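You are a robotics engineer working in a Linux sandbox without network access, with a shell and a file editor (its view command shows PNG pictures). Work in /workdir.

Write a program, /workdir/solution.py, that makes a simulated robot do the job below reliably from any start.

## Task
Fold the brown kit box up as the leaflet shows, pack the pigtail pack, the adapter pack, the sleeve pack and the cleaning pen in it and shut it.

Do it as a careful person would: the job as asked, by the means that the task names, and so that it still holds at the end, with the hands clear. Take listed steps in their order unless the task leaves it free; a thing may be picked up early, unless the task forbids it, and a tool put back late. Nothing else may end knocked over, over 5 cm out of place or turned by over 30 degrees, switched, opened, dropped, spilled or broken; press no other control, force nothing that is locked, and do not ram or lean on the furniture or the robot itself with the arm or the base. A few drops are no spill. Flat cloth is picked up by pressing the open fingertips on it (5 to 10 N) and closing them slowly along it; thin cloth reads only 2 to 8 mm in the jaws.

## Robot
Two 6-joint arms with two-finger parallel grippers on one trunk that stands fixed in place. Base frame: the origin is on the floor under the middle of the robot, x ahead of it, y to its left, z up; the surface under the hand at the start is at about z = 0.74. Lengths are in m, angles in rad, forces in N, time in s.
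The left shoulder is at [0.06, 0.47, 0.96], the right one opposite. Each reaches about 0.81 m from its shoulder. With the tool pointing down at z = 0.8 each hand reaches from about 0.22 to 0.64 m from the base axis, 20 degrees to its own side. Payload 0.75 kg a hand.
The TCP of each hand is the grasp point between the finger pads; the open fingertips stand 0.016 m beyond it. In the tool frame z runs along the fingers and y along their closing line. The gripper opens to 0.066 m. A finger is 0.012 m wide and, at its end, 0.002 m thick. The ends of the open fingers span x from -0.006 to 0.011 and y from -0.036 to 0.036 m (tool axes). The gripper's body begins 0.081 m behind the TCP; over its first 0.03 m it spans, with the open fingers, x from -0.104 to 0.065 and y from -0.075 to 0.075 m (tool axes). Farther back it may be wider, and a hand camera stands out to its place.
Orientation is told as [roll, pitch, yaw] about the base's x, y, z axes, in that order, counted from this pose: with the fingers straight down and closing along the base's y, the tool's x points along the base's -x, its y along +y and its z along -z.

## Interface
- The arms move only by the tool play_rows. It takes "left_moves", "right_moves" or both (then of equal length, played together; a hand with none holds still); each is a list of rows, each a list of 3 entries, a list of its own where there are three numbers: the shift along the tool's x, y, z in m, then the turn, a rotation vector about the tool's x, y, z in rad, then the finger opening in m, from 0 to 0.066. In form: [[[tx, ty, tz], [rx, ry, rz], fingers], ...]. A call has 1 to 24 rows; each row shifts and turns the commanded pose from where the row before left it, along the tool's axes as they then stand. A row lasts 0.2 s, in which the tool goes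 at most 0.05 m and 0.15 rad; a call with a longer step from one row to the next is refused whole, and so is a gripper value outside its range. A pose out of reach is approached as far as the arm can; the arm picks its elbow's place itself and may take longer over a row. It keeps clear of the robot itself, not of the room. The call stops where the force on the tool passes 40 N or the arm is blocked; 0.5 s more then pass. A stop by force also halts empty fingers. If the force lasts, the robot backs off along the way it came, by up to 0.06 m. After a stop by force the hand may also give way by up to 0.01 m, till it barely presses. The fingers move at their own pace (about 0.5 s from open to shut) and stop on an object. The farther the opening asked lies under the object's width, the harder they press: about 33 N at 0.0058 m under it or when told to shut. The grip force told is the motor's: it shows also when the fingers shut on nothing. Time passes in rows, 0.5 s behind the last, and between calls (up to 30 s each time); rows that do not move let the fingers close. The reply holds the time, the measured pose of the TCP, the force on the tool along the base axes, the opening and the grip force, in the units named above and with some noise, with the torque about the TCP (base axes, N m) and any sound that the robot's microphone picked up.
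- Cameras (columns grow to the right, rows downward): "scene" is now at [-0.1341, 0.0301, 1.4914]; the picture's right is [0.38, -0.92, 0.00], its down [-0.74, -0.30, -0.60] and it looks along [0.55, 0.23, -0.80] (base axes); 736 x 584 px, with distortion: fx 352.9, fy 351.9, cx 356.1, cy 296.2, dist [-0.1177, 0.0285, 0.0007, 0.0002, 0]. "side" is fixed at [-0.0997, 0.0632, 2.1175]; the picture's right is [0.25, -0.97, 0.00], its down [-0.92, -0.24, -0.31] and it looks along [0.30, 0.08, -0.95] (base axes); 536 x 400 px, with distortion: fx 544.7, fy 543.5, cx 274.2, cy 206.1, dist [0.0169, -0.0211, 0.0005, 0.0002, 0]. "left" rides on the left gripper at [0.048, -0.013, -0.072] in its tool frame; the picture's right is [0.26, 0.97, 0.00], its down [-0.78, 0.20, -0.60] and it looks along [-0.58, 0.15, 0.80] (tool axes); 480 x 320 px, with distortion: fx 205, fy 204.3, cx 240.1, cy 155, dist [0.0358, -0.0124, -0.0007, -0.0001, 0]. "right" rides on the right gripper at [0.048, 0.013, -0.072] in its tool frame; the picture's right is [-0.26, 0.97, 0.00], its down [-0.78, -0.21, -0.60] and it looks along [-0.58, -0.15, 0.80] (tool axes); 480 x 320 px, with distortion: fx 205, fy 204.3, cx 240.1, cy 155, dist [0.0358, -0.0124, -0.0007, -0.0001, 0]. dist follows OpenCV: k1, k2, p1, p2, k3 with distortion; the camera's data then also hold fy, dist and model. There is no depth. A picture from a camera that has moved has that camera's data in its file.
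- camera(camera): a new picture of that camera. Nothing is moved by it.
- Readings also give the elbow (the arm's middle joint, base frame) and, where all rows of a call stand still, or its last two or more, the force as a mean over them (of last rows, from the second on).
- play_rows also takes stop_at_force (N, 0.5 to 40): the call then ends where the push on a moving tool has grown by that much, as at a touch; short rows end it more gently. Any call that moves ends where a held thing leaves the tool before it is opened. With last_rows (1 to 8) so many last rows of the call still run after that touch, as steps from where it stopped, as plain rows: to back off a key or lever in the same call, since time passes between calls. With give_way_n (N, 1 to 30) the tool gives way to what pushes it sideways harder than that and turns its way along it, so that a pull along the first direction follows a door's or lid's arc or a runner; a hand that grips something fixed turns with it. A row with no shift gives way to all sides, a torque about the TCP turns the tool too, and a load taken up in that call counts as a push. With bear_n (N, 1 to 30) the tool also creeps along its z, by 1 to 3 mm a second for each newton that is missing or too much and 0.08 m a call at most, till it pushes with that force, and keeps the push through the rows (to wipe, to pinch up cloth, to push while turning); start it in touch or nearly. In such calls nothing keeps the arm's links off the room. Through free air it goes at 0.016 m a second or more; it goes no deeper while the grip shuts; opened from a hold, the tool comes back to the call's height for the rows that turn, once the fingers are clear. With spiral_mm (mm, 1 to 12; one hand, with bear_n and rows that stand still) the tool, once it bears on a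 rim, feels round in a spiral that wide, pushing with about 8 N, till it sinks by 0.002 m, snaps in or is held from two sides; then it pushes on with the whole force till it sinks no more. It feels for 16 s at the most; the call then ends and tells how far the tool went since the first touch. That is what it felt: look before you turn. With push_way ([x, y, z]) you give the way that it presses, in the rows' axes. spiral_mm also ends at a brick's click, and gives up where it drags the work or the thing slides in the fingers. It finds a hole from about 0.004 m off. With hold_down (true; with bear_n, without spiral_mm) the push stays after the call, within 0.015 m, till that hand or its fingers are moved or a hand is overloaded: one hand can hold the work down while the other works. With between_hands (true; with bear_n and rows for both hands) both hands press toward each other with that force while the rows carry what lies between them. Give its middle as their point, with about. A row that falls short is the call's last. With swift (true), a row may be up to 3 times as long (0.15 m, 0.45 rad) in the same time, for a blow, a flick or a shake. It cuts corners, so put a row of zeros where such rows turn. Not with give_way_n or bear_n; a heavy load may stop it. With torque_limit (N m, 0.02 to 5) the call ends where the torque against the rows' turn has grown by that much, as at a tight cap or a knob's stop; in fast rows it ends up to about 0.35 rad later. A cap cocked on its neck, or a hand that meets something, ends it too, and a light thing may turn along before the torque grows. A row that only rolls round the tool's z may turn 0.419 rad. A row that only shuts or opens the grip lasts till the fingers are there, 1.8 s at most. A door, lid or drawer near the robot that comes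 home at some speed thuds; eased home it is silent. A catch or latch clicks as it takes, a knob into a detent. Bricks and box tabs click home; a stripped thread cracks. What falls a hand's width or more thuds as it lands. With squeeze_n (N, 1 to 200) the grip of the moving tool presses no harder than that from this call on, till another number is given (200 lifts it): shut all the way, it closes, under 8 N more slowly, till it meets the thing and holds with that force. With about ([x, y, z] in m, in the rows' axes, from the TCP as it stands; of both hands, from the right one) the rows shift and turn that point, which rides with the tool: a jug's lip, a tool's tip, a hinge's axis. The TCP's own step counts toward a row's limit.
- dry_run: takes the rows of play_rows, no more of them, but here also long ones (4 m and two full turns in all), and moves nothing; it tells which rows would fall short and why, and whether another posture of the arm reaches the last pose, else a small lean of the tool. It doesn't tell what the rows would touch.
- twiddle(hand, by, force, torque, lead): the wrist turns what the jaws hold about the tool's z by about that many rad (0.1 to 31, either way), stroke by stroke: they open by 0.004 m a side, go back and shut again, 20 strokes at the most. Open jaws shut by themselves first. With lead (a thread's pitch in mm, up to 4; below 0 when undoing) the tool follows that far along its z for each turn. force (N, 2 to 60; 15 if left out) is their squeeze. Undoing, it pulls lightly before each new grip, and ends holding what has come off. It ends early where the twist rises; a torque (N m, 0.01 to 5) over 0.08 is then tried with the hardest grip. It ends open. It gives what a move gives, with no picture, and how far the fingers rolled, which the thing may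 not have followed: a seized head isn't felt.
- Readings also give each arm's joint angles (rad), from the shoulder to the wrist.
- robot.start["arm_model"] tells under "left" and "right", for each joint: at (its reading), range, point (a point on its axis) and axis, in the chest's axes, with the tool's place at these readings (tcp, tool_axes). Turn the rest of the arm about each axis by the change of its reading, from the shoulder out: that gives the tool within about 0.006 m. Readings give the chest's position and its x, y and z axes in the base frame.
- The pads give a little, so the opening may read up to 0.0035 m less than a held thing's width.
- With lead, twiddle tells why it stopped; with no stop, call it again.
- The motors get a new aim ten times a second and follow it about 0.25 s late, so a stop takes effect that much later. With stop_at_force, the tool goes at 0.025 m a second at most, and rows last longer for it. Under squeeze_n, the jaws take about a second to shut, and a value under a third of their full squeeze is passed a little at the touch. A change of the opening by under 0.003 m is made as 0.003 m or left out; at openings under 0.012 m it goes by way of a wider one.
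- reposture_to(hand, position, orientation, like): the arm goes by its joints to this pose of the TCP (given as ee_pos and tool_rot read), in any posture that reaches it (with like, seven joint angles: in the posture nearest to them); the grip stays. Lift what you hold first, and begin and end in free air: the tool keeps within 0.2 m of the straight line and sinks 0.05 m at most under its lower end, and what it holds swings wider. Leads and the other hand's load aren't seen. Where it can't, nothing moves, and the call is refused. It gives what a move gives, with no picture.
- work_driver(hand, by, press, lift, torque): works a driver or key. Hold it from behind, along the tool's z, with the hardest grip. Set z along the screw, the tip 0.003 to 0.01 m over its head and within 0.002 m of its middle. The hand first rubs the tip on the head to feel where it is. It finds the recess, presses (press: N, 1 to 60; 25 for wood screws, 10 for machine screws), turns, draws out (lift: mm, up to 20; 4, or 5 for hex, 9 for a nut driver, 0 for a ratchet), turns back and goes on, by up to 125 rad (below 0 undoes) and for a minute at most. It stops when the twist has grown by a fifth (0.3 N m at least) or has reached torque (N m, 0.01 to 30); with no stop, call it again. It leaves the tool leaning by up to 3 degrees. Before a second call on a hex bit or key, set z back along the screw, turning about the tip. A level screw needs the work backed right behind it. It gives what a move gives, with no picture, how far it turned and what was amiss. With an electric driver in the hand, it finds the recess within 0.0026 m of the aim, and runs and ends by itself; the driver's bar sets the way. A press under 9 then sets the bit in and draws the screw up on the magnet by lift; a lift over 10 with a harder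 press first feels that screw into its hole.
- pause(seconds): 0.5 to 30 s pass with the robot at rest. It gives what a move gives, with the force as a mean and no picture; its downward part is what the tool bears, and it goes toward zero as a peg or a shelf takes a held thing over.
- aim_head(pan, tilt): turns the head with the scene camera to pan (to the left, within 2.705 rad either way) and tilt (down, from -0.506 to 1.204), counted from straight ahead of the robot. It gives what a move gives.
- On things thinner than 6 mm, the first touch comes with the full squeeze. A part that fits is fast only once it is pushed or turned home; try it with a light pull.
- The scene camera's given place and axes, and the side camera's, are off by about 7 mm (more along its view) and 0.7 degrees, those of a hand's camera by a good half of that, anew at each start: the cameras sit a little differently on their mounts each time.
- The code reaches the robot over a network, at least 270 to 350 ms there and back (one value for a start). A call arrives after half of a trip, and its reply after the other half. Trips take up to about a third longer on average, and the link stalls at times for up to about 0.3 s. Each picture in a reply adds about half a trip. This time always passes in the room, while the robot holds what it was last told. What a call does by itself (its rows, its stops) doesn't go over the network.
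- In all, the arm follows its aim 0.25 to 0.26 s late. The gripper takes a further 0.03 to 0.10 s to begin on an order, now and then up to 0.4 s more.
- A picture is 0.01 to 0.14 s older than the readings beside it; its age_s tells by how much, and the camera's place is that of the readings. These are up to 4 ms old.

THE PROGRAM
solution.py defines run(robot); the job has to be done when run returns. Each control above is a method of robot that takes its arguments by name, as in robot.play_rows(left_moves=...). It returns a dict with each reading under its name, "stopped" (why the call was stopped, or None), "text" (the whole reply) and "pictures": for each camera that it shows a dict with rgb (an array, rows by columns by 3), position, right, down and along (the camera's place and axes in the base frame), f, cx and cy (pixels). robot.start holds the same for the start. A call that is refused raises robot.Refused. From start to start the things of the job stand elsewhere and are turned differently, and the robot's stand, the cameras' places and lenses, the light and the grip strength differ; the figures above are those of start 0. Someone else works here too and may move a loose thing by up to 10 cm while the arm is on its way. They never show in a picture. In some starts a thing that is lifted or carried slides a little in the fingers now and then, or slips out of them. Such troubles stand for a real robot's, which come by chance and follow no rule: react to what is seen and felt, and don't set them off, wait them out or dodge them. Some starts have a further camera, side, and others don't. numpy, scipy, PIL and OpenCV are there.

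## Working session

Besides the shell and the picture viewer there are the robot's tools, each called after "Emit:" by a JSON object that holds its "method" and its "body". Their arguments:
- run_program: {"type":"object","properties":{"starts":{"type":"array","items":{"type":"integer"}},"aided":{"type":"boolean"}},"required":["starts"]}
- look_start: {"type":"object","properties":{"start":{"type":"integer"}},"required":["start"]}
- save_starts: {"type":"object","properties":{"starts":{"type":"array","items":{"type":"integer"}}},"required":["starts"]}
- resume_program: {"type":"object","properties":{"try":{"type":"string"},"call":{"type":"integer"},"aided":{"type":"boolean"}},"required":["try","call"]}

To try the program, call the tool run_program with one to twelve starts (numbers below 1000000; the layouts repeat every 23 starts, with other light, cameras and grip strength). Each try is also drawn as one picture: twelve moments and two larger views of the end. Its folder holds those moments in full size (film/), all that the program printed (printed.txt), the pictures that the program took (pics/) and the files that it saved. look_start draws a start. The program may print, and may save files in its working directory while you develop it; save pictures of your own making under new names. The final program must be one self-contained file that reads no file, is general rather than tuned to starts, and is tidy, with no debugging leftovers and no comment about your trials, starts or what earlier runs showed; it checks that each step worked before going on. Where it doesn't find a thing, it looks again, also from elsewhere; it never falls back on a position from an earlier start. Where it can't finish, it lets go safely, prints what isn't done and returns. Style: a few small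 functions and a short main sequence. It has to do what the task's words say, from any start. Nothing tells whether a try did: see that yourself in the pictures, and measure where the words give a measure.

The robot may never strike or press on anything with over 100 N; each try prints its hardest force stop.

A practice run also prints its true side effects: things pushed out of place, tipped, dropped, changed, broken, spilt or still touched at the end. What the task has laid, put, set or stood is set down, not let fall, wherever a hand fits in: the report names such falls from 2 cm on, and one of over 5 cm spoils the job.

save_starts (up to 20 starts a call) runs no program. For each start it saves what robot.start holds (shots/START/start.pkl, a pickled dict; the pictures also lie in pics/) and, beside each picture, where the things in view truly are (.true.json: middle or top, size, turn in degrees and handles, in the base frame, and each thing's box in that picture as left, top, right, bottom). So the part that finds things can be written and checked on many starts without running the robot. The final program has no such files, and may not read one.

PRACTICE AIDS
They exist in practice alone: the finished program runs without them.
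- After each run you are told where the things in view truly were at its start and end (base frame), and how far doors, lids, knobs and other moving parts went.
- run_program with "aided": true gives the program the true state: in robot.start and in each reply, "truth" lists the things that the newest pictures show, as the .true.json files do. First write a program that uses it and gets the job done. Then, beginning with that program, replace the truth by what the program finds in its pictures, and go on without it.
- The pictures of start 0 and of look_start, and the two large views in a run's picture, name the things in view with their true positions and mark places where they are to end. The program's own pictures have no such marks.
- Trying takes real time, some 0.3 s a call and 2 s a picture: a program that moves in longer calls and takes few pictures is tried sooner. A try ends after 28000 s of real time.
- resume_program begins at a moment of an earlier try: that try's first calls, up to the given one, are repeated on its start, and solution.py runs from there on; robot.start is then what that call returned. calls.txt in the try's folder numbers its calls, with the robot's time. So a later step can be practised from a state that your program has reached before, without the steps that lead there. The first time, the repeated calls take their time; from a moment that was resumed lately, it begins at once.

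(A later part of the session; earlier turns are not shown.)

```bash
cd /workdir; ls; ls runs dev src; cat mk.py; wc -l src/*.py; cat src/05_debug.py src/10_geom.py src/20_arm.py
```

```text
dev
mk.py
pics
runs
shots
solution.py
src
start0
dev:
a.png
b.png
core.py
e1.py
e2.py
e3.py
e4.py
e5.py
fits7.pkl
geo.py
k.py
left7.pkl
lib0.py
ov.py
ov0.png
ov1.png
rig7.pkl
right7.pkl
t.py
u.py
v.py
x.py
y.py

runs:
003_start13
004_start7
005_start7
006_start7
007_start7
008_start7

src:
05_debug.py
10_geom.py
20_arm.py
30_view.py
40_blank.py
50_survey.py
#!/usr/bin/env python3
"""mk.py experiment.py [rig.pkl]: build solution.py from src/ and an experiment"""
import sys,glob,base64,zlib,pickle
s=''.join(open(f).read() for f in sorted(glob.glob('/workdir/src/[0-8]*.py')))
if len(sys.argv)>2:
    d=pickle.load(open(sys.argv[2],'rb')); d['rest']['heard']=''; d['rest']['reply']['pictures']={}
    s+='\nBLOB=%r\n'%base64.b64encode(zlib.compress(pickle.dumps(d))).decode()
open('/workdir/dev/core.py','w').write(s)
s+=open(sys.argv[1]).read()
open('/workdir/solution.py','w').write(s); compile(s,'s','exec')
   44 src/05_debug.py
   74 src/10_geom.py
  160 src/20_arm.py
   47 src/30_view.py
  165 src/40_blank.py
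   48 src/50_survey.py
  538 total
import pickle, os, time
import numpy as np
np.set_printoptions(suppress=True, linewidth=220, precision=4)
def debug(*a): print(*a, flush=True)
def plain(o):
    if isinstance(o, (list, tuple)): return [plain(i) for i in o]
    if isinstance(o, dict): return {k: plain(v) for k, v in o.items()}
    if type(o).__name__ == 'View': return dict(view=1, rgb=o.rgb, pose=o.pose, arm=o.arm.name if o.arm else None, q=o.q, f=o.focus[0], fy=o.focus[1], cx=o.centre[0], cy=o.centre[1], dist=o.dist)
    if type(o).__name__ == 'Arm': return dict(o.__dict__)
    return o
def keep(name, o): pickle.dump(plain(o), open(name + '.pkl', 'wb'))
SHORT = {'left side':'Ls','right side':'Rs','left front ear':'LFe','right front ear':'RFe','left back ear':'LBe','right back ear':'RBe','front wall':'FW','wall top':'WT','inner wall':'IW','back wall':'BW','lid':'Lid','left lid wing':'Lw','right lid wing':'Rw','lid flap':'Fl'}
def truth_line(truth):
    out = []
    for t in truth or []:
        n = t['name'].replace('brown kit box', '').strip()
        if n == '': out.insert(0, 'box %s yaw %s tilt %s |' % (t['centre'], t['yaw'], t['tilt']))
        elif n in SHORT and abs(t['now']) > 0.6: out.append('%s=%.0f' % (SHORT[n], t['now']))
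    return ' '.join(out)
def tell(rig, tag='', arm=None, cam='scene'):
    s = ''
    if cam:
        r = rig.robot.camera(camera=cam); s = truth_line(r.get('truth'))
    if arm:
        inv = np.linalg.inv(rig.box)
        s += '  tip %s goal %s F %s w %.1f' % ((place(inv @ arm.pose, (0, 0, TIP)) * 1000).round(1), (place(inv @ arm.goal, (0, 0, TIP)) * 1000).round(1), (inv[:3, :3] @ arm.force).round(0), arm.width * 1000)
    snd = [l for l in rig.reply['text'].split('\n') if 'sound' in l or 'heard' in l or 'reach' in l]
    debug('%5.0f' % rig.reply['time_s'], tag, s, (rig.reply['stopped'] or '')[:90], *snd)
def save_rig(rig, name='rig'):
    pickle.dump(dict(arms=[dict(a.__dict__) for a in rig.arms], rest={k: v for k, v in rig.__dict__.items() if k not in ('robot', 'arms', 'left', 'right')}), open(name + '.pkl', 'wb'))
    debug('saved', name, 'at time', rig.reply['time_s'])
def load_rig(robot, blob):
    import base64, zlib
    d = pickle.loads(zlib.decompress(base64.b64decode(blob)))
    rig = Rig.__new__(Rig); rig.robot = robot; rig.__dict__.update(d['rest'])
    rig.arms = [Arm.__new__(Arm) for _ in range(2)]
    for a, s in zip(rig.arms, d['arms']): a.__dict__.update(s)
    rig.left, rig.right = rig.arms
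    return rig
def log(rig, rows, options):
    with open('moves.pkl', 'ab') as f:
        pickle.dump(dict(t=rig.reply['time_s'], stopped=rig.reply['stopped'], text=rig.reply['text'], options=options, n={k: len(v) for k, v in rows.items()}, arms={a.name: dict(q=a.q, aim=a.aim, slack=a.slack, trim=a.trim, command=a.command, force=a.force, pose=a.pose) for a in rig.arms}), f)
def extra(rig):
    debug('   ', [l for l in rig.reply['text'].split('\n') if not any(l.startswith(p) for p in ('time_s', 'left_', 'right_', 'chest', 'head', 'left joints', 'right joints'))])
import cv2
import numpy as np
from scipy.ndimage import map_coordinates
from scipy.optimize import least_squares
from scipy.spatial.transform import Rotation

TABLE = 0.74
CARD = 0.003
OPEN = 0.066
TIP = 0.017  # from the TCP to the fingertips
X, Y, Z = np.eye(3)


class Failed(Exception):
    """A step that did not work."""


# ---------------------------------------------------------------- geometry

def turn(vector):
    return cv2.Rodrigues(np.asarray(vector, float))[0]


def turn_of(rotation):
    return Rotation.from_matrix(rotation).as_rotvec()


def frame(rotation=np.eye(3), position=(0, 0, 0)):
    pose = np.eye(4)
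    pose[:3, :3], pose[:3, 3] = rotation, position
    return pose


def nudge(six):
    """The pose of a rotation vector and a shift."""
    return frame(turn(six[:3]), six[3:])


def between(a, b):
    """Rotation vector and shift from pose a to pose b, in the axes of a."""
    step = np.linalg.solve(a, b)
    return np.r_[turn_of(step[:3, :3]), step[:3, 3]]


def hinge(axis, point, angle):
    rotation = turn(np.asarray(axis) * angle)
    return frame(rotation, point - rotation @ point)


def on_table(x, y, yaw):
    return frame(turn(Z * yaw), (x, y, TABLE))


def place(pose, points):
    return np.asarray(points) @ pose[:3, :3].T + pose[:3, 3]


def unit(v):
    return v / (np.linalg.norm(v, axis=-1, keepdims=True) + 1e-12)


def heading(degrees):
    return np.array([np.cos(np.radians(degrees)), np.sin(np.radians(degrees)), 0])


def tool(spin=0, lean=0, toward=0):
    """Fingers down, spun about the vertical, then leant so that they point toward a bearing (degrees)."""
    leaning = turn(np.cross(heading(toward), Z) * np.radians(lean))
    return leaning @ turn(Z * np.radians(spin)) @ np.diag([-1.0, 1, -1])


def tip_at(point, rotation, side=0.0):
    """The tool pose that puts the fingertips (or a point aside of them along tool y) at a point."""
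    return frame(rotation, np.asarray(point) - rotation @ (0, side, TIP))


# ---------------------------------------------------------------- arms

JOINTS = [0, 1, 3, 4, 5, 6]
SLACK = np.array([2.5, 12, 7, 3, 3, 3]) * 1e-3  # how far each joint trails its command


class Arm:
    """One arm's kinematics, with the errors of its readings and what it was last told."""

    def __init__(self, name, reading):
        model = reading["arm_model"][name]
        chest = np.array(reading["chest position"])
        self.name = name
        self.axes = unit(np.array(model["axis"])[JOINTS])
        self.points = np.array(model["point"])[JOINTS] + chest
        self.rest = np.array(model["at"])[JOINTS]
        self.limits = np.array(model["range"])[JOINTS]
        self.home = frame(turn(turn_of(np.transpose(model["tool_axes"]))), model["tcp"] + chest)
        self.offset = np.zeros(6)
        self.grip = reading[name + "_grip_width"]
        self.read(reading)
        self.mount = np.linalg.solve(self.read_pose, camera_pose(reading["pictures"][name]))
        self.restart()

    def chain(self, q):
        """The tool's pose, the joints' axes and a point on each."""
        pose, axes, points = np.eye(4), [], []
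        for axis, point, angle in zip(self.axes, self.points, q - self.rest):
            axes.append(pose[:3, :3] @ axis)
            points.append(place(pose, point))
            pose = pose @ hinge(axis, point, angle)
        return pose @ self.home, np.array(axes), np.array(points)

    def solve(self, pose, q):
        """The joint angles near q for a tool pose, or None."""
        for _ in range(40):
            now, axes, points = self.chain(q)
            miss = np.r_[turn_of(pose[:3, :3] @ now[:3, :3].T), pose[:3, 3] - now[:3, 3]]
            if np.abs(miss).max() < 2e-5:
                return q
            jac = np.c_[axes, np.cross(axes, now[:3, 3] - points)].T
            step = np.linalg.solve(jac.T @ jac + 1e-6 * np.eye(6), jac.T @ miss)
            q = q + step * min(1, 0.4 / np.abs(step).max())
        return None

    def read(self, reading):
        rotation = Rotation.from_euler("xyz", reading[self.name + "_tool_rot"]).as_matrix()
        self.read_pose = frame(rotation @ tool(), reading[self.name + "_ee_pos"])
        self.q = np.array(reading[self.name + "_joint angles"])[JOINTS]
        finer = self.solve(self.read_pose, self.q)
        if finer is not None and np.abs(finer - self.q).max() < 0.02:
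            self.q = finer
        self.force = np.array(reading[self.name + "_force"])
        self.width = reading[self.name + "_grip_width"]

    def restart(self):
        """The commanded pose is the measured one: at the start and after a stop."""
        self.command, self.aim = self.chain(self.q)[0], self.q
        self.slack, self.trim = np.zeros(6), np.zeros(6)

    @property
    def pose(self):
        """Where the tool truly is."""
        return self.chain(self.q + self.offset)[0]

    @property
    def goal(self):
        """Where the tool is meant to be."""
        return self.chain(self.aim + self.offset)[0]

    def plan(self, poses):
        """The joint readings that go with true tool poses, one after the other."""
        q, path = self.aim + self.offset, []
        for pose in poses:
            q = self.solve(pose, q)
            if q is None or np.any(np.abs(q - self.offset - self.limits.mean(1)) > np.ptp(self.limits, axis=1) / 2 - 0.04):
                raise Failed(f"the {self.name} hand does not reach {pose[:3, 3].round(3)}")
            path.append(q - self.offset)
        return path

    def row(self, q):
        """The row that takes the joints to q, led by their slack."""
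        self.slack = np.clip(self.slack + (q - self.aim) / 0.003, -1, 1)
        command = self.chain(q + self.slack * SLACK + self.trim)[0]
        step = between(self.command, command)
        step *= min(1, 0.049 / (np.linalg.norm(step[3:]) + 1e-9), 0.149 / (np.linalg.norm(step[:3]) + 1e-9))
        self.command, self.aim = self.command @ nudge(step), q
        return [step[3:].tolist(), step[:3].tolist(), float(self.grip)]


def glide(start, poses, step):
    """Poses at most a step apart on straight lines through the given ones."""
    path = []
    for end in poses:
        turning, shift = turn_of(start[:3, :3].T @ end[:3, :3]), end[:3, 3] - start[:3, 3]
        count = int(max(np.linalg.norm(shift) / step, np.linalg.norm(turning) / min(0.12, 8 * step))) + 1
        path += [frame(start[:3, :3] @ turn(turning * k / count), start[:3, 3] + shift * k / count)
                 for k in range(1, count + 1)]
        start = end
    return path


class Rig:
    """The robot: its two arms, its cameras and what is known of the box."""

    def __init__(self, robot):
        self.robot = robot
        self.left, self.right = self.arms = [Arm(name, robot.start) for name in ("left", "right")]
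        self.head_error = np.eye(4)
        self.box = None
        self.heard = ""

    def note(self, reply):
        self.reply = reply
        self.heard += reply["text"]
        for arm in self.arms:
            arm.read(reply)
        return reply

    def move(self, paths, step=0.035, wait=0, **options):
        """Take each arm through its poses. Tells whether the way was gone without a stop."""
        plans = {arm: arm.plan(glide(arm.goal, poses, step)) or [arm.aim] for arm, poses in paths.items()}
        count = max(map(len, plans.values())) + wait
        for first in range(0, count, 24):
            rows = {arm.name + "_moves": [arm.row(plan[min(k, len(plan) - 1)]) for k in range(first, min(first + 24, count))]
                    for arm, plan in plans.items()}
            reply = self.note(self.robot.play_rows(**rows, **options))
            log(self, rows, options)
            if reply["stopped"] or "out of reach" in reply["text"]:
                for arm in plans:
                    arm.restart()
                return False
        return True

    def settle(self, *arms, within=0.001):
        """In free air: trim the commands until the tools are where they are meant to be."""
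        for _ in range(3):
            if all(np.linalg.norm(arm.pose[:3, 3] - arm.goal[:3, 3]) < within for arm in arms):
                return
            for arm in arms:
                miss = np.where(np.abs(arm.aim - arm.q) > 0.0015, arm.aim - arm.q, 0)
                arm.trim = np.clip(arm.trim + 0.8 * miss, -0.04, 0.04)
                arm.slack = np.where(miss, np.sign(miss), arm.slack)
            self.move({arm: [] for arm in arms})

    def go(self, arm, *poses, grip=None, step=0.035, wait=0):
        """Move one arm through free air."""
        arm.grip = arm.grip if grip is None else grip
        if not self.move({arm: poses}, step, wait):
            raise Failed(f"the {arm.name} hand was stopped on its way: {self.reply['stopped']}")

    def look(self, arm=None):
        """A picture from a hand, or from the head."""
        name = arm.name if arm else "scene"
        picture = self.robot.camera(camera=name)["pictures"][name]
        if arm:
            return View(picture, arm.pose @ arm.mount, arm)
        return View(picture, camera_pose(picture) @ self.head_error)
```

```bash
cd /workdir; cat src/30_view.py src/40_blank.py src/50_survey.py dev/e5.py dev/u.py
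```

```text
# ---------------------------------------------------------------- pictures

def camera_pose(picture):
    axes = np.transpose([picture["right"], picture["down"], picture["along"]])
    return frame(turn(turn_of(axes)), picture["position"])


def sample(image, pixels, outside=0.0):
    return map_coordinates(image, [pixels[..., 1], pixels[..., 0]], order=1, cval=outside)


class View:
    """A picture, its camera's pose, how brown each pixel is and where the black robot hides the view."""

    def __init__(self, picture, pose, arm=None):
        self.rgb, self.pose, self.arm = picture["rgb"], pose, arm
        self.q = arm.q if arm else None
        self.focus = np.array([picture["f"], picture["fy"]])
        self.centre = np.array([picture["cx"], picture["cy"]])
        self.dist = np.array(picture["dist"], float)
        self.colour = cv2.GaussianBlur(self.rgb.astype(np.float32), (0, 0), 0.7)
        red, _, blue = self.colour.transpose(2, 0, 1)
        self.brown = (red - blue) / (red + blue + 12)
        self.red = np.ascontiguousarray(red)
        light = self.colour.max(2)
        dark = ((light < 0.4 * np.percentile(light, 85)) & (self.brown < 0.2) | (light < 22)).astype(np.uint8)
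        dark = cv2.morphologyEx(dark, cv2.MORPH_OPEN, np.ones((5, 5), np.uint8))
        self.hidden = cv2.dilate(dark, np.ones((5, 5), np.uint8)).astype(np.float32)

    def project(self, points, pose=None):
        pose = self.pose if pose is None else pose
        local = (points - pose[:3, 3]) @ pose[:3, :3]
        flat = local[..., :2] / np.maximum(local[..., 2:], 1e-3)
        r2 = np.minimum((flat ** 2).sum(-1, keepdims=True), 3)
        tangential = 2 * flat * (flat @ self.dist[[3, 2]])[..., None] + r2 * self.dist[[3, 2]]
        return (flat * (1 + self.dist[0] * r2 + self.dist[1] * r2 ** 2) + tangential) * self.focus + self.centre


def peak(response, offsets, least):
    """For each row of responses: whether it has a clear peak, and at which offset."""
    k = np.clip(response.argmax(1), 1, len(offsets) - 2)
    before, top, after = (response[np.arange(len(k)), k + i] for i in (-1, 0, 1))
    finer = np.clip((before - after) / np.minimum(2 * (before - 2 * top + after), -1e-6), -1, 1)
    clear = (top > least) & (np.minimum(before, after) > 0) & (top >= np.maximum(before, after))
    return clear, offsets[k] + finer * (offsets[1] - offsets[0])


# ---------------------------------------------------------------- the flat blank

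# Half of the blank's outline in mm: x across the box, y from the front wall to the lid, from the floor's middle.
OUTLINE = np.array([(0, -201.5), (34, -201.5), (34, -204.3), (68, -204.3), (68, -201.5), (87, -201.5), (89, -147),
                    (133, -147), (143, -127), (143, -88), (144.7, -88), (144.7, 88), (143, 88), (143, 127),
                    (133, 147), (93, 147), (88.5, 150), (98, 154), (108, 162), (118, 175), (130.5, 200),
                    (130.5, 295), (88, 308), (84, 316), (72, 362.5), (0, 362.5)]) / 1000
OUTLINE = np.vstack([OUTLINE, OUTLINE[-2:0:-1] * (-1, 1)])
FINGER_CORNERS = np.array([(0.006, -0.0335, TIP), (0.006, 0.0335, TIP)])


def along_outline(corners, gap=0.004):
    """Points on a polygon's sides, and the sides' outward normals."""
    points, normals = [], []
    for a, b in zip(corners, np.roll(corners, -1, 0)):
        way = unit(b - a)
        for s in np.arange(0.003, np.linalg.norm(b - a) - 0.0025, gap):
            points.append((*(a + s * way), 0))
            normals.append((way[1], -way[0], 0))
    return np.array(points), np.array(normals)


RIM, RIM_OUT = along_outline(OUTLINE)
CUTS = np.array([(s * 0.093, t * y, CARD, 1, 0, 0) for s in (1, -1) for t in (1, -1) for y in np.arange(0.094, 0.142, 0.004)]
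                + [(s * x, -0.0846, CARD, 0, 1, 0) for s in (1, -1) for x in np.arange(0.036, 0.066, 0.0025)])


def cross_lines(view, pose, points, normals):
    """Where edge points show, the unit normals of the edges there, and the pixels in a mm across them."""
    pixels = view.project(points, pose)
    way = unit(view.project(points + np.cross(Z, normals) / 1000, pose) - pixels)
    across = way[:, ::-1] * (1, -1)
    scale = ((view.project(points + normals / 1000, pose) - pixels) * across).sum(1)
    return pixels, across * np.sign(scale)[:, None], np.abs(scale)


def match_rim(view, pose, reach):
    """Points of the blank's rim, where they truly show, and their normals; pose is the camera's over the blank."""
    points = RIM + Z * 0.0025
    pixels, across, _ = cross_lines(view, pose, points, RIM_OUT)
    offsets = np.arange(-reach, reach + 0.1, 0.5)
    line, side = pixels[:, None] + offsets[:, None] * across[:, None], 1.5 * across[:, None]
    step = sample(view.brown, line - side) - sample(view.brown, line + side)
    step[sample(view.hidden, line - side, 1) + sample(view.hidden, line + side, 1) > 0] = 0
    clear, offset = peak(step, offsets, 0.06)
    return np.c_[points, pixels + offset[:, None] * across, across][clear]


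def match_cuts(view, pose, reach):
    """The same for the slits and slots, which show as dark lines."""
    pixels, across, scale = cross_lines(view, pose, CUTS[:, :3], CUTS[:, 3:])
    offsets = np.arange(-reach, reach + 0.1, 0.5)
    line = pixels[:, None] + offsets[:, None] * across[:, None]
    near, far = ((width[:, None] * across)[:, None] for width in (1.2 * scale, 2 * scale + 2))
    middle = sum(sample(view.red, line + k * near) for k in (-1, 0, 1)) / 3
    dip = 1 - middle / (np.minimum(sample(view.red, line - far), sample(view.red, line + far)) + 1)
    dip[sample(view.hidden, line - far, 1) + sample(view.hidden, line + far, 1) > 0] = 0
    clear, offset = peak(dip, offsets, 0.1)
    return np.c_[CUTS[:, :3], pixels + offset[:, None] * across, across][clear]


def misses(view, pose, matches):
    return ((view.project(matches[:, :3], pose) - matches[:, 3:5]) * matches[:, 5:]).sum(1)


def rim_score(view, pose):
    inner, outer = (view.project(RIM[::3] + k * RIM_OUT[::3], pose) for k in (-0.007, 0.007))
    seen = sample(view.hidden, inner, 1) + sample(view.hidden, outer, 1) == 0
    return (np.clip(sample(view.brown, inner) - sample(view.brown, outer), -0.15, 0.15) * seen).sum()


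def fit_camera(view, pose, reaches):
    """The camera's pose over the flat blank, how well each part of it is known, and the number of points that fit."""
    first = pose
    for reach in reaches:
        matches = np.vstack([match_rim(view, pose, reach), match_cuts(view, pose, reach)])
        done = between(first, pose)
        fit = least_squares(lambda x: np.r_[misses(view, pose @ nudge(x), matches), 20 * (x + done)], np.zeros(6),
                            loss="soft_l1" if reach > 5 else "cauchy", f_scale=max(reach / 6, 0.5))
        pose = pose @ nudge(fit.x)
    return pose, fit.jac.T @ fit.jac, int((np.abs(fit.fun[:-6]) < 1).sum())


def table_grid(cell):
    """Points on the table, x down the rows and y along the columns."""
    x, y = np.meshgrid(np.arange(-0.1, 0.8, cell), np.arange(-0.6, 0.8, cell), indexing="ij")
    return np.stack([x, y, np.full_like(x, TABLE)], -1)


def find_blank(view):
    """Search the table for the blank's outline."""
    cell, size = 0.004, 100
    grid = table_grid(cell)
    pixels = view.project(grid)
    seen = sample(view.hidden, pixels, 1) == 0
    brown = sample(view.brown, pixels)
    brown = np.where(seen, np.clip((brown - np.median(brown[seen])) / 0.12, 0, 1) - 0.5, 0).astype(np.float32)
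    best = (-np.inf, None)
    for yaw in np.radians(np.arange(-70, 71, 2)):
        shape = np.zeros((2 * size + 1,) * 2, np.float32)
        corners = OUTLINE @ turn(Z * yaw)[:2, :2].T / cell + size
        cv2.fillPoly(shape, [corners[:, ::-1].round().astype(np.int32)], 1)
        score = cv2.filter2D(brown, -1, 2 * shape - cv2.dilate(shape, np.ones((9, 9))), borderType=cv2.BORDER_CONSTANT)
        at = np.unravel_index(score.argmax(), score.shape)
        best = max(best, (score[at], on_table(*grid[at][:2], yaw)), key=lambda found: found[0])
    return best[1] if best[0] > 800 else None


def finger_corners(views):
    """The pixels of the open fingertips' corners: the fingers are what is dark in all of a hand's pictures."""
    light = np.max([view.rgb.mean(2) for view in views], 0).astype(np.float32)
    light = cv2.resize(light, None, fx=4, fy=4, interpolation=cv2.INTER_CUBIC)
    found = []
    for corner in FINGER_CORNERS:
        origin = (4 * views[0].project(corner, views[0].arm.mount)).astype(int) - 130
        window = light[origin[1]:origin[1] + 260, origin[0]:origin[0] + 260]
        low, high = np.percentile(window, [2, 60])
        dark = cv2.morphologyEx((window < 0.6 * low + 0.4 * high).astype(np.uint8), cv2.MORPH_OPEN, np.ones((3, 3)))
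        pixels = (np.argwhere(dark)[:, ::-1] + origin + 0.5) / 4 - 0.5
        found.append(pixels[np.argmax(pixels @ (-0.6 * np.sign(corner[1]), -0.8))])
    return np.array(found)


def calibrate(rig, head, views):
    """Fit the joints' offsets, the cameras' mounts and the blank's place to pictures of the blank."""
    tips = {arm: finger_corners([v for v in views if v.arm is arm]) for arm in rig.arms}
    first = {arm: next(v for v in views if v.arm is arm) for arm in rig.arms}
    spread = np.r_[[1] * 3, [0.012] * 3, 0.005, 0.005, 0.01, np.tile(np.r_[[0.05] * 6, [0.006] * 3, 0.002, 0.002, 0.005], 2)]

    def unpack(x):
        parts = {arm: (p[:6], arm.mount @ nudge(p[6:])) for arm, p in zip(rig.arms, x[9:].reshape(2, 12))}
        return rig.box @ frame(turn(Z * x[2]), (x[0], x[1], 0)), nudge(x[3:9]), parts

    def cameras(x):
        box, head_error, parts = unpack(x)
        poses = [head.pose @ head_error] + [v.arm.chain(v.q + parts[v.arm][0])[0] @ parts[v.arm][1] for v in views]
        return [np.linalg.solve(box, pose) for pose in poses]

    def residuals(x):
        parts = unpack(x)[2]
        return np.concatenate([weight @ between(pose, camera) for (pose, weight), camera in zip(fits, cameras(x))]
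                              + [2 * (first[a].project(FINGER_CORNERS, parts[a][1]) - tips[a]).ravel() for a in rig.arms]
                              + [x / spread])

    x = np.zeros(len(spread))
    turns = [nudge(np.radians([a, b, c, 0, 0, 0])) for a in np.arange(-9, 9.1, 1.5) for b in np.arange(-9, 9.1, 1.5) for c in range(-8, 9, 4)]
    for attempt in range(3):
        fits, counts = [], []
        for view, pose in zip([head] + views, cameras(x)):
            if attempt == 0 and view.arm:
                pose = max((pose @ t for t in turns), key=lambda p: rim_score(view, p))
            pose, information, count = fit_camera(view, pose, (12, 8, 5, 3, 2) if attempt < 2 else (5, 3, 2))
            play = np.repeat([0.005, 0.0015] if view.arm else [0.0005, 0.0005], 3)
            fits.append((pose, np.linalg.inv(np.linalg.cholesky(np.linalg.inv(information) + np.diag(play ** 2)))))
            counts.append(count)
        fit = least_squares(residuals, x, x_scale=np.minimum(spread, 0.02), loss="cauchy" if attempt else "soft_l1", f_scale=2.5, max_nfev=25)
        x = fit.x
        debug("calibration", counts, "rms", np.sqrt(np.mean(fit.fun ** 2)).round(2), np.abs(fit.fun).max().round(1))
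    rig.box, rig.head_error, parts = unpack(x)
    for arm, (offset, mount) in parts.items():
        arm.offset, arm.mount = offset, mount
    debug(x[3:9].round(4), x[9:].reshape(2, 12).round(4))
    return min(np.median([n for n, v in zip(counts[1:], views) if v.arm is arm]) for arm in rig.arms) > 80


# ---------------------------------------------------------------- survey

def parked(arm):
    side = 1 if arm.name == "left" else -1
    return frame(tool(-30 * side), (0.26, 0.36 * side, 1.08))


def park(rig):
    for arm in rig.arms:
        arm.grip = OPEN
    rig.move({arm: [parked(arm)] for arm in rig.arms})


def survey_poses(arm, box):
    """Tool poses from which a hand sees much of the blank."""
    x = np.clip(box[0, 3], 0.33, 0.38)
    if arm.name == "left":
        y = np.clip(box[1, 3], 0.1, 0.22)
        spots = [(-0.06, 0.1, 0.93, 0, 10, 180), (-0.07, -0.04, 0.87, 0, 0, 0), (0, 0.04, 0.85, -80, 0, 0),
                 (0.01, -0.02, 0.85, -100, 15, 180), (0, -0.03, 0.88, 20, 25, -90), (0.02, -0.06, 0.86, 75, 20, -60)]
    else:
        y = np.clip(box[1, 3], 0.0, 0.14)
        spots = [(-0.06, -0.12, 0.93, 20, 10, 120), (-0.07, -0.09, 0.87, 0, 15, 70), (0, -0.2, 0.86, 80, 5, 90),
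                 (0, -0.14, 0.83, 100, 25, 70), (0.01, -0.1, 0.87, 40, 25, 110), (0.01, -0.08, 0.86, -60, 30, 65)]
    return [frame(tool(*spot[3:]), (x + spot[0], y + spot[1], spot[2])) for spot in spots]


def survey(rig):
    """Find the blank and calibrate both arms on it."""
    park(rig)
    rig.note(rig.robot.aim_head(pan=0.1, tilt=0.95))
    head = rig.look()
    rig.box = find_blank(head)
    if rig.box is None:
        raise Failed("the blank was not found")
    debug("blank", rig.box[:3, 3], np.degrees(turn_of(rig.box[:3, :3])[2]))
    views = []
    for arm in rig.arms:
        for pose in survey_poses(arm, rig.box):
            rig.go(arm, pose, wait=1)
            views.append(rig.look(arm))
        rig.go(arm, frame(tool(), parked(arm)[:3, 3] * (1, 0.7, 0.95)), parked(arm))
    keep("survey", (head, views, rig.box, rig.arms))
    if not calibrate(rig, head, views):
        raise Failed("the arms could not be calibrated")
    debug("blank", rig.box[:3, 3], np.degrees(turn_of(rig.box[:3, :3])[2]))
def B(rig,x,y,z): return place(rig.box,np.array([x,y,z])/1000)
def Rb(rig,*a): return rig.box[:3,:3]@tool(*a)
def press(rig,arm,force,poses=(),hold=False,step=.004,wait=6):
    way=(arm.pose[:3,:3].T@-Z).tolist()
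    return rig.move({arm:list(poses)},step=step,wait=wait,bear_n=force,push_way=way,**({'hold_down':True} if hold else {}))
def run(robot):
    rig=load_rig(robot,BLOB); L,R=rig.arms
    RL=Rb(rig,0,20,-90)
    rig.go(L,tip_at(B(rig,0,20,100),RL),tip_at(B(rig,0,20,12),RL),grip=0); tell(rig,'above',L,None); rig.settle(L); tell(rig,'settled',L,None)
    press(rig,L,8,hold=True); tell(rig,'hold',L,None); extra(rig); L.restart()
    RR=Rb(rig,0,40,90); side=-0.034
    def T(y,z): return tip_at(B(rig,0,y,z),RR,side)
    rig.go(R,T(-215,100),T(-215,10),grip=OPEN); tell(rig,'above',R,None); rig.settle(R); tell(rig,'settled',R,None)
    press(rig,R,3); tell(rig,'down',R,'right'); extra(rig); R.restart()
    debug(place(np.linalg.inv(rig.box)@R.pose,(0,side,TIP)))
    for k in range(5):
        press(rig,R,3,[frame(R.goal[:3,:3],R.goal[:3,3]+rig.box[:3,1]*.005)],wait=0); R.restart(); tell(rig,'slide',R); debug(place(np.linalg.inv(rig.box)@R.pose,(0,side,TIP)),L.force)
    rig.look(R)
    for k in range(4):
        rig.move({R:[frame(R.goal[:3,:3],R.goal[:3,3]+rig.box[:3,1]*.002+Z*.005)]}); tell(rig,'lift',R); debug(place(np.linalg.inv(rig.box)@R.pose,(0,side,TIP)),L.force)
    rig.look(R); save_rig(rig)
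import json,pickle,numpy as np,cv2,glob,sys
np.set_printoptions(suppress=True,linewidth=200,precision=4)
def proj(p,P):
    q=(P-p['position'])@np.array([p['right'],p['down'],p['along']]).T
    x,y=q[...,0]/q[...,2],q[...,1]/q[...,2]; k1,k2,p1,p2,k3=p['dist']; r=x*x+y*y; f=1+k1*r+k2*r*r
    return np.stack([(x*f+2*p1*x*y+p2*(r+2*x*x))*p['f']+p['cx'],(y*f+p1*(r+2*y*y)+2*p2*x*y)*p['fy']+p['cy']],-1)
def ray(p,uv):
    K=np.array([[p['f'],0,p['cx']],[0,p['fy'],p['cy']],[0,0,1]])
    x,y=cv2.undistortPoints(np.array([[uv]],float),K,np.array(p['dist']))[0,0]
    d=x*np.array(p['right'])+y*np.array(p['down'])+p['along']; return d/np.linalg.norm(d)
def tri(obs):
    A=np.zeros((3,3));b=np.zeros(3)
    for p,uv in obs:
        d=ray(p,uv);M=np.eye(3)-np.outer(d,d);A+=M;b+=M@p['position']
    return np.linalg.solve(A,b)
def start(s): return pickle.load(open(f'/workdir/shots/{s}/start.pkl','rb'))
def truth(s):
    T={}
    for f in glob.glob(f'/workdir/shots/{s}/pics/*.true.json'):
        for t in json.load(open(f))['things']: T[t['name']]=t
    return T
def grid(ims,n):
    ims=list(ims)
    h=max(i.shape[0] for i in ims);w=max(i.shape[1] for i in ims)
    ims=[cv2.copyMakeBorder(i,0,h-i.shape[0],0,w-i.shape[1],0) for i in ims]
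    while len(ims)%n: ims.append(ims[0]*0)
    return np.vstack([np.hstack(ims[i:i+n]) for i in range(0,len(ims),n)])
COL=[(0,0,220),(0,150,0),(220,0,0),(180,180,0),(180,0,180),(0,170,220),(0,0,0)]
def plot(Y,Y2=None,w=800,h=260,title=''):
    Y=np.array(Y,float).reshape(len(Y),-1); al=Y if Y2 is None else np.r_[Y,Y2]
    lo,hi=al.min(),al.max(); im=np.full((h,w,3),255,np.uint8)
    fy=lambda v:(h-10-(v-lo)/(hi-lo+1e-9)*(h-20))
    st=10**np.floor(np.log10((hi-lo)/2+1e-9)); st*=1 if (hi-lo)/st<8 else 2
    for v in np.arange(np.ceil(lo/st)*st,hi,st): cv2.line(im,(0,int(fy(v))),(w,int(fy(v))),(220,220,220)); cv2.putText(im,'%g'%round(v,3),(0,int(fy(v))),0,.4,(0,0,0))
    X=30+np.arange(len(Y))*(w-40)/len(Y)
    for Z,t in((Y,2),(Y2,1)):
        if Z is None: continue
        for i in range(Z.shape[1]): cv2.polylines(im,[np.c_[X,fy(Z[:,i])].astype(np.int32)],False,COL[i],t,cv2.LINE_AA)
    cv2.putText(im,title,(40,14),0,.5,(0,0,0)); return im
```

View /workdir/start0/pics/000_scene.png

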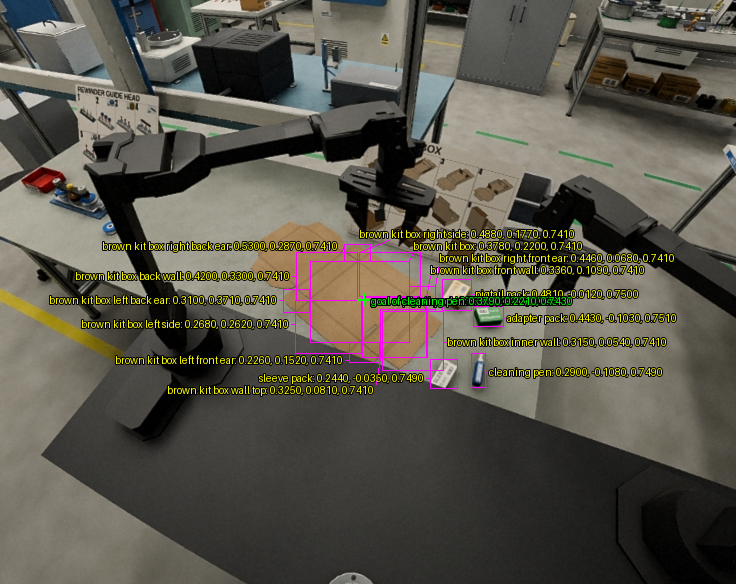

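```bash
cd /workdir; ls runs/008_start7 runs/008_start7/pics runs/008_start7/film; cat runs/008_start7/printed.txt | cut -c1-260; cat runs/008_start7/calls.txt | tail -40 | cut -c1-200; ls pics; python3 -c "
import json
d=json.load(open('shots/7/pics/000_scene.true.json')) if __import__('os').path.exists('shots/7/pics/000_scene.true.json') else None
print(json.dumps(d)[:3500])"
```

```text
runs/008_start7:
calls.txt
film
film.png
moves.pkl
pics
printed.txt
rig.pkl
solution.py

runs/008_start7/film:
00_0s.png
01_13s.png
02_28s.png
03_40s.png
04_57s.png
05_68s.png
06_73s.png
07_75s.png
08_79s.png
09_82s.png
10_85s.png
11_87s.png

runs/008_start7/pics:
051_right.json
051_right.png
054_scene.json
054_scene.png
056_scene.json
056_scene.png
058_scene.json
058_scene.png
060_scene.json
060_scene.png
062_scene.json
062_scene.png
063_right.json
063_right.png
065_scene.json
065_scene.png
067_scene.json
067_scene.png
069_scene.json
069_scene.png
071_scene.json
071_scene.png
072_right.json
072_right.png
   57 above   tip [-2.7 18.6 10. ] goal [-0. 20. 12.] F [-0. -0.  3.] w 0.0 
   60 settled   tip [ 1.4 19.7 13.2] goal [-0. 20. 12.] F [ 0.  0. -5.] w 0.0 
   62 hold   tip [ 6.  16.3  4.1] goal [-0. 20. 12.] F [-5.  4.  9.] w 0.0 
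    []
   66 above   tip [  -1.9 -189.9   31.8] goal [  -0.  -189.    31.9] F [-1. -0.  3.] w 66.0 
   69 settled   tip [   0.4 -188.8   31.4] goal [  -0.  -189.    31.9] F [ 1.  1. -5.] w 66.0 
   71 down box [0.4, 0.132, 0.741] yaw 5.0 tilt 0 |  tip [   4.6 -186.    30.3] goal [  -0.  -189.    31.9] F [-5. -4.  3.] w 66.0 
    []
[ 0.0052 -0.2118  0.0081]
   73 slide box [0.4, 0.132, 0.741] yaw 5.0 tilt 0 |  tip [   5.4 -182.1   22.1] goal [   5.4 -182.1   22.1] F [-8. -6.  7.] w 66.0 
[ 0.006  -0.2079 -0.    ] [-4.1  3.  11.1]
   75 slide box [0.4, 0.132, 0.741] yaw 5.0 tilt 0 |  tip [  10.8 -178.8   21.9] goal [  10.8 -178.8   21.9] F [-7. -8. 11.] w 65.8 
[ 0.011  -0.2047 -0.0002] [-4.4  4.7 11.5]
   76 slide box [0.401, 0.132, 0.741] yaw 5.0 tilt 0 |  tip [  16.9 -177.9   22.2] goal [  16.9 -177.9   22.2] F [-7. -8. 10.] w 65.8 
[ 0.0169 -0.2038  0.0002] [-3.5  3.7 10.1]
   78 slide box [0.401, 0.135, 0.741] yaw 5.0 tilt 0 |  tip [  21.4 -175.8   22. ] goal [  21.4 -175.8   22. ] F [ -6. -10.  10.] w 65.8 
[ 0.0212 -0.2018  0.0001] [-3.5  4.   8.4]
   80 slide box [0.402, 0.136, 0.741] yaw 5.0 tilt 0 |  tip [  23.3 -173.7   21.9] goal [  23.3 -173.7   21.9] F [ -7. -11.  10.] w 66.0 
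[ 0.0229 -0.1998  0.0001] [-3.6  5.2 10.1]
   82 lift box [0.402, 0.136, 0.741] yaw 5.0 tilt 0 |  tip [  23.2 -173.3   21.5] goal [  23.3 -171.7   26.9] F [-2. -7.  1.] w 66.0 
[ 0.0229 -0.1997  0.    ] [-5.5  6.  13. ]
   84 lift box [0.402, 0.136, 0.741] yaw 5.0 tilt 0 |  tip [  21.5 -173.1   21.2] goal [  23.3 -169.7   31.9] F [-3. -9. -2.] w 66.0 
[ 0.0212 -0.1996 -0.0001] [-4.9  5.4 11. ]
   85 lift box [0.402, 0.136, 0.741] yaw 5.0 tilt 0 |  tip [  21.4 -173.1   21.5] goal [  23.3 -167.7   36.9] F [-1. -9. -4.] w 66.0 
[ 0.0209 -0.1997  0.0004] [-5.4  4.6 10.6]
   86 lift box [0.402, 0.137, 0.741] yaw 5.0 tilt 0 | FW=1  tip [  21.4 -173.1   22.6] goal [  23.3 -165.7   41.9] F [ 4. -5. -6.] w 66.0 
[ 0.0209 -0.1998  0.0016] [-4.1  4.7 10.9]
saved rig at time 86.4
21 37.9 s play_rows
22 38.2 s camera
23 40.4 s play_rows
24 40.7 s camera
25 43.9 s play_rows
26 44.2 s camera
27 48.5 s play_rows
28 48.8 s camera
29 53.0 s play_rows
30 56.6 s play_rows
31 57.6 s play_rows
32 58.7 s play_rows
33 59.7 s play_rows
34 61.9 s play_rows
35 65.8 s play_rows
36 66.8 s play_rows
37 67.9 s play_rows
38 69.1 s play_rows
39 71.3 s play_rows
40 71.6 s camera
41 72.9 s play_rows
42 73.3 s camera
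43 74.7 s play_rows
44 75.0 s camera
45 76.4 s play_rows
46 76.8 s camera
47 78.1 s play_rows
48 78.6 s camera
49 80.0 s play_rows
50 80.4 s camera
51 80.8 s camera
52 82.0 s play_rows
53 82.4 s camera
54 83.5 s play_rows
55 83.8 s camera
56 85.0 s play_rows
57 85.3 s camera
58 86.4 s play_rows
59 86.7 s camera
60 87.2 s camera
{"time_s": 0.0, "things": [{"name": "brown kit box", "centre": [0.398, 0.134, 0.741], "size": [0.183, 0.183, 0.003], "yaw": 4.0, "tilt": 0, "foot_top_z": [0.74, 0.743], "box": [193, 314, 291, 408]}, {"name": "pigtail pack", "centre": [0.546, -0.128, 0.75], "size": [0.075, 0.048, 0.02], "yaw": 83.0, "tilt": 0, "foot_top_z": [0.74, 0.76], "box": [336, 273, 371, 295]}, {"name": "brown kit box inside", "top": [0.398, 0.136, 0.743], "size": [0.156, 0.146], "yaw": 4.0}, {"name": "adapter pack", "centre": [0.391, -0.226, 0.751], "size": [0.06, 0.042, 0.022], "yaw": 18.0, "tilt": 0, "foot_top_z": [0.74, 0.762], "box": [396, 315, 429, 349]}, {"name": "sleeve pack", "centre": [0.463, -0.126, 0.749], "size": [0.07, 0.034, 0.018], "yaw": 102.0, "tilt": 0, "foot_top_z": [0.74, 0.758], "box": [341, 299, 377, 325]}, {"name": "cleaning pen", "centre": [0.318, -0.105, 0.749], "size": [0.082, 0.018, 0.018], "yaw": -67.0, "tilt": 0, "foot_top_z": [0.74, 0.758], "box": [343, 359, 380, 385]}, {"name": "brown kit box left side", "centre": [0.28, 0.125, 0.741], "moves": "turns", "axis": [-0.08, 1.0, 0.0], "pivot": [0.306, 0.127, 0.741], "now": 0.0, "shut_open": [90.0, 0.0], "box": [196, 384, 294, 434]}, {"name": "brown kit box inner wall", "centre": [0.411, -0.043, 0.741], "handles": [[0.413, -0.061, 0.741]], "moves": "turns", "axis": [-1.0, -0.08, 0.0], "pivot": [0.409, -0.017, 0.741], "now": -0.0, "shut_open": [90.0, 0.0], "box": [305, 306, 346, 378]}, {"name": "brown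 kit box left back ear", "centre": [0.271, 0.242, 0.741], "handles": [[0.28, 0.266, 0.741]], "moves": "turns", "axis": [1.0, 0.08, 0.0], "pivot": [0.272, 0.213, 0.741], "now": 0.0, "shut_open": [90.0, 0.0], "box": [165, 406, 198, 437]}, {"name": "brown kit box back wall", "centre": [0.389, 0.252, 0.741], "moves": "turns", "axis": [1.0, 0.08, 0.0], "pivot": [0.391, 0.226, 0.741], "now": -0.0, "shut_open": [90.0, 0.0], "box": [165, 331, 196, 413]}, {"name": "brown kit box left front ear", "centre": [0.289, 0.008, 0.741], "handles": [[0.301, -0.014, 0.741]], "moves": "turns", "axis": [-1.0, -0.08, 0.0], "pivot": [0.286, 0.037, 0.741], "now": -0.0, "shut_open": [90.0, 0.0], "box": [289, 380, 323, 410]}, {"name": "brown kit box wall top", "centre": [0.409, -0.013, 0.741], "moves": "turns", "axis": [-1.0, -0.08, 0.0], "pivot": [0.409, -0.01, 0.741], "now": -0.0, "shut_open": [90.0, 0.0], "box": [302, 309, 321, 378]}, {"name": "brown kit box front wall", "centre": [0.407, 0.016, 0.741], "moves": "turns", "axis": [-1.0, -0.08, 0.0], "pivot": [0.405, 0.043, 0.741], "now": -0.0, "shut_open": [90.0, 0.0], "box": [277, 308, 319, 386]}, {"name": "brown kit box right side", "centre": [0.515, 0.143, 0.741], "moves": "turns", "axis": [0.08, -1.0, 0.0], "pivot": [0.489, 0.141, 0.741], "now": 0.0, "shut_open": [90.0, 0.0], "box": [193, 296, 276, 331]}, {"name": "brown kit box right back ear", "centre": [0.506, 0.261, 0.741], "handles": [[0.5, 0.283, 0.741]], "moves": "turns", "axis": [1.0, 0.08, 0.0], "pivot": [0.509, 0.231, 0.741], "now": 0.0, "shut_open": [90.0, 0.0], "box": [166, 313, 194, 336]}, {"name": "brown kit box left lid wing", "centre": [0.272, 0.36, 0.741], "handles": [[0.255, 0.371, 0.741]], "moves": "turns", "axis": [-0.08, 1.0, 0.0], "pivot": [0.293, 0.358, 0.741], "now":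 0.0, "shut_open": [90.0, 0.0], "box": [79, 408, 165, 453]}]}
```

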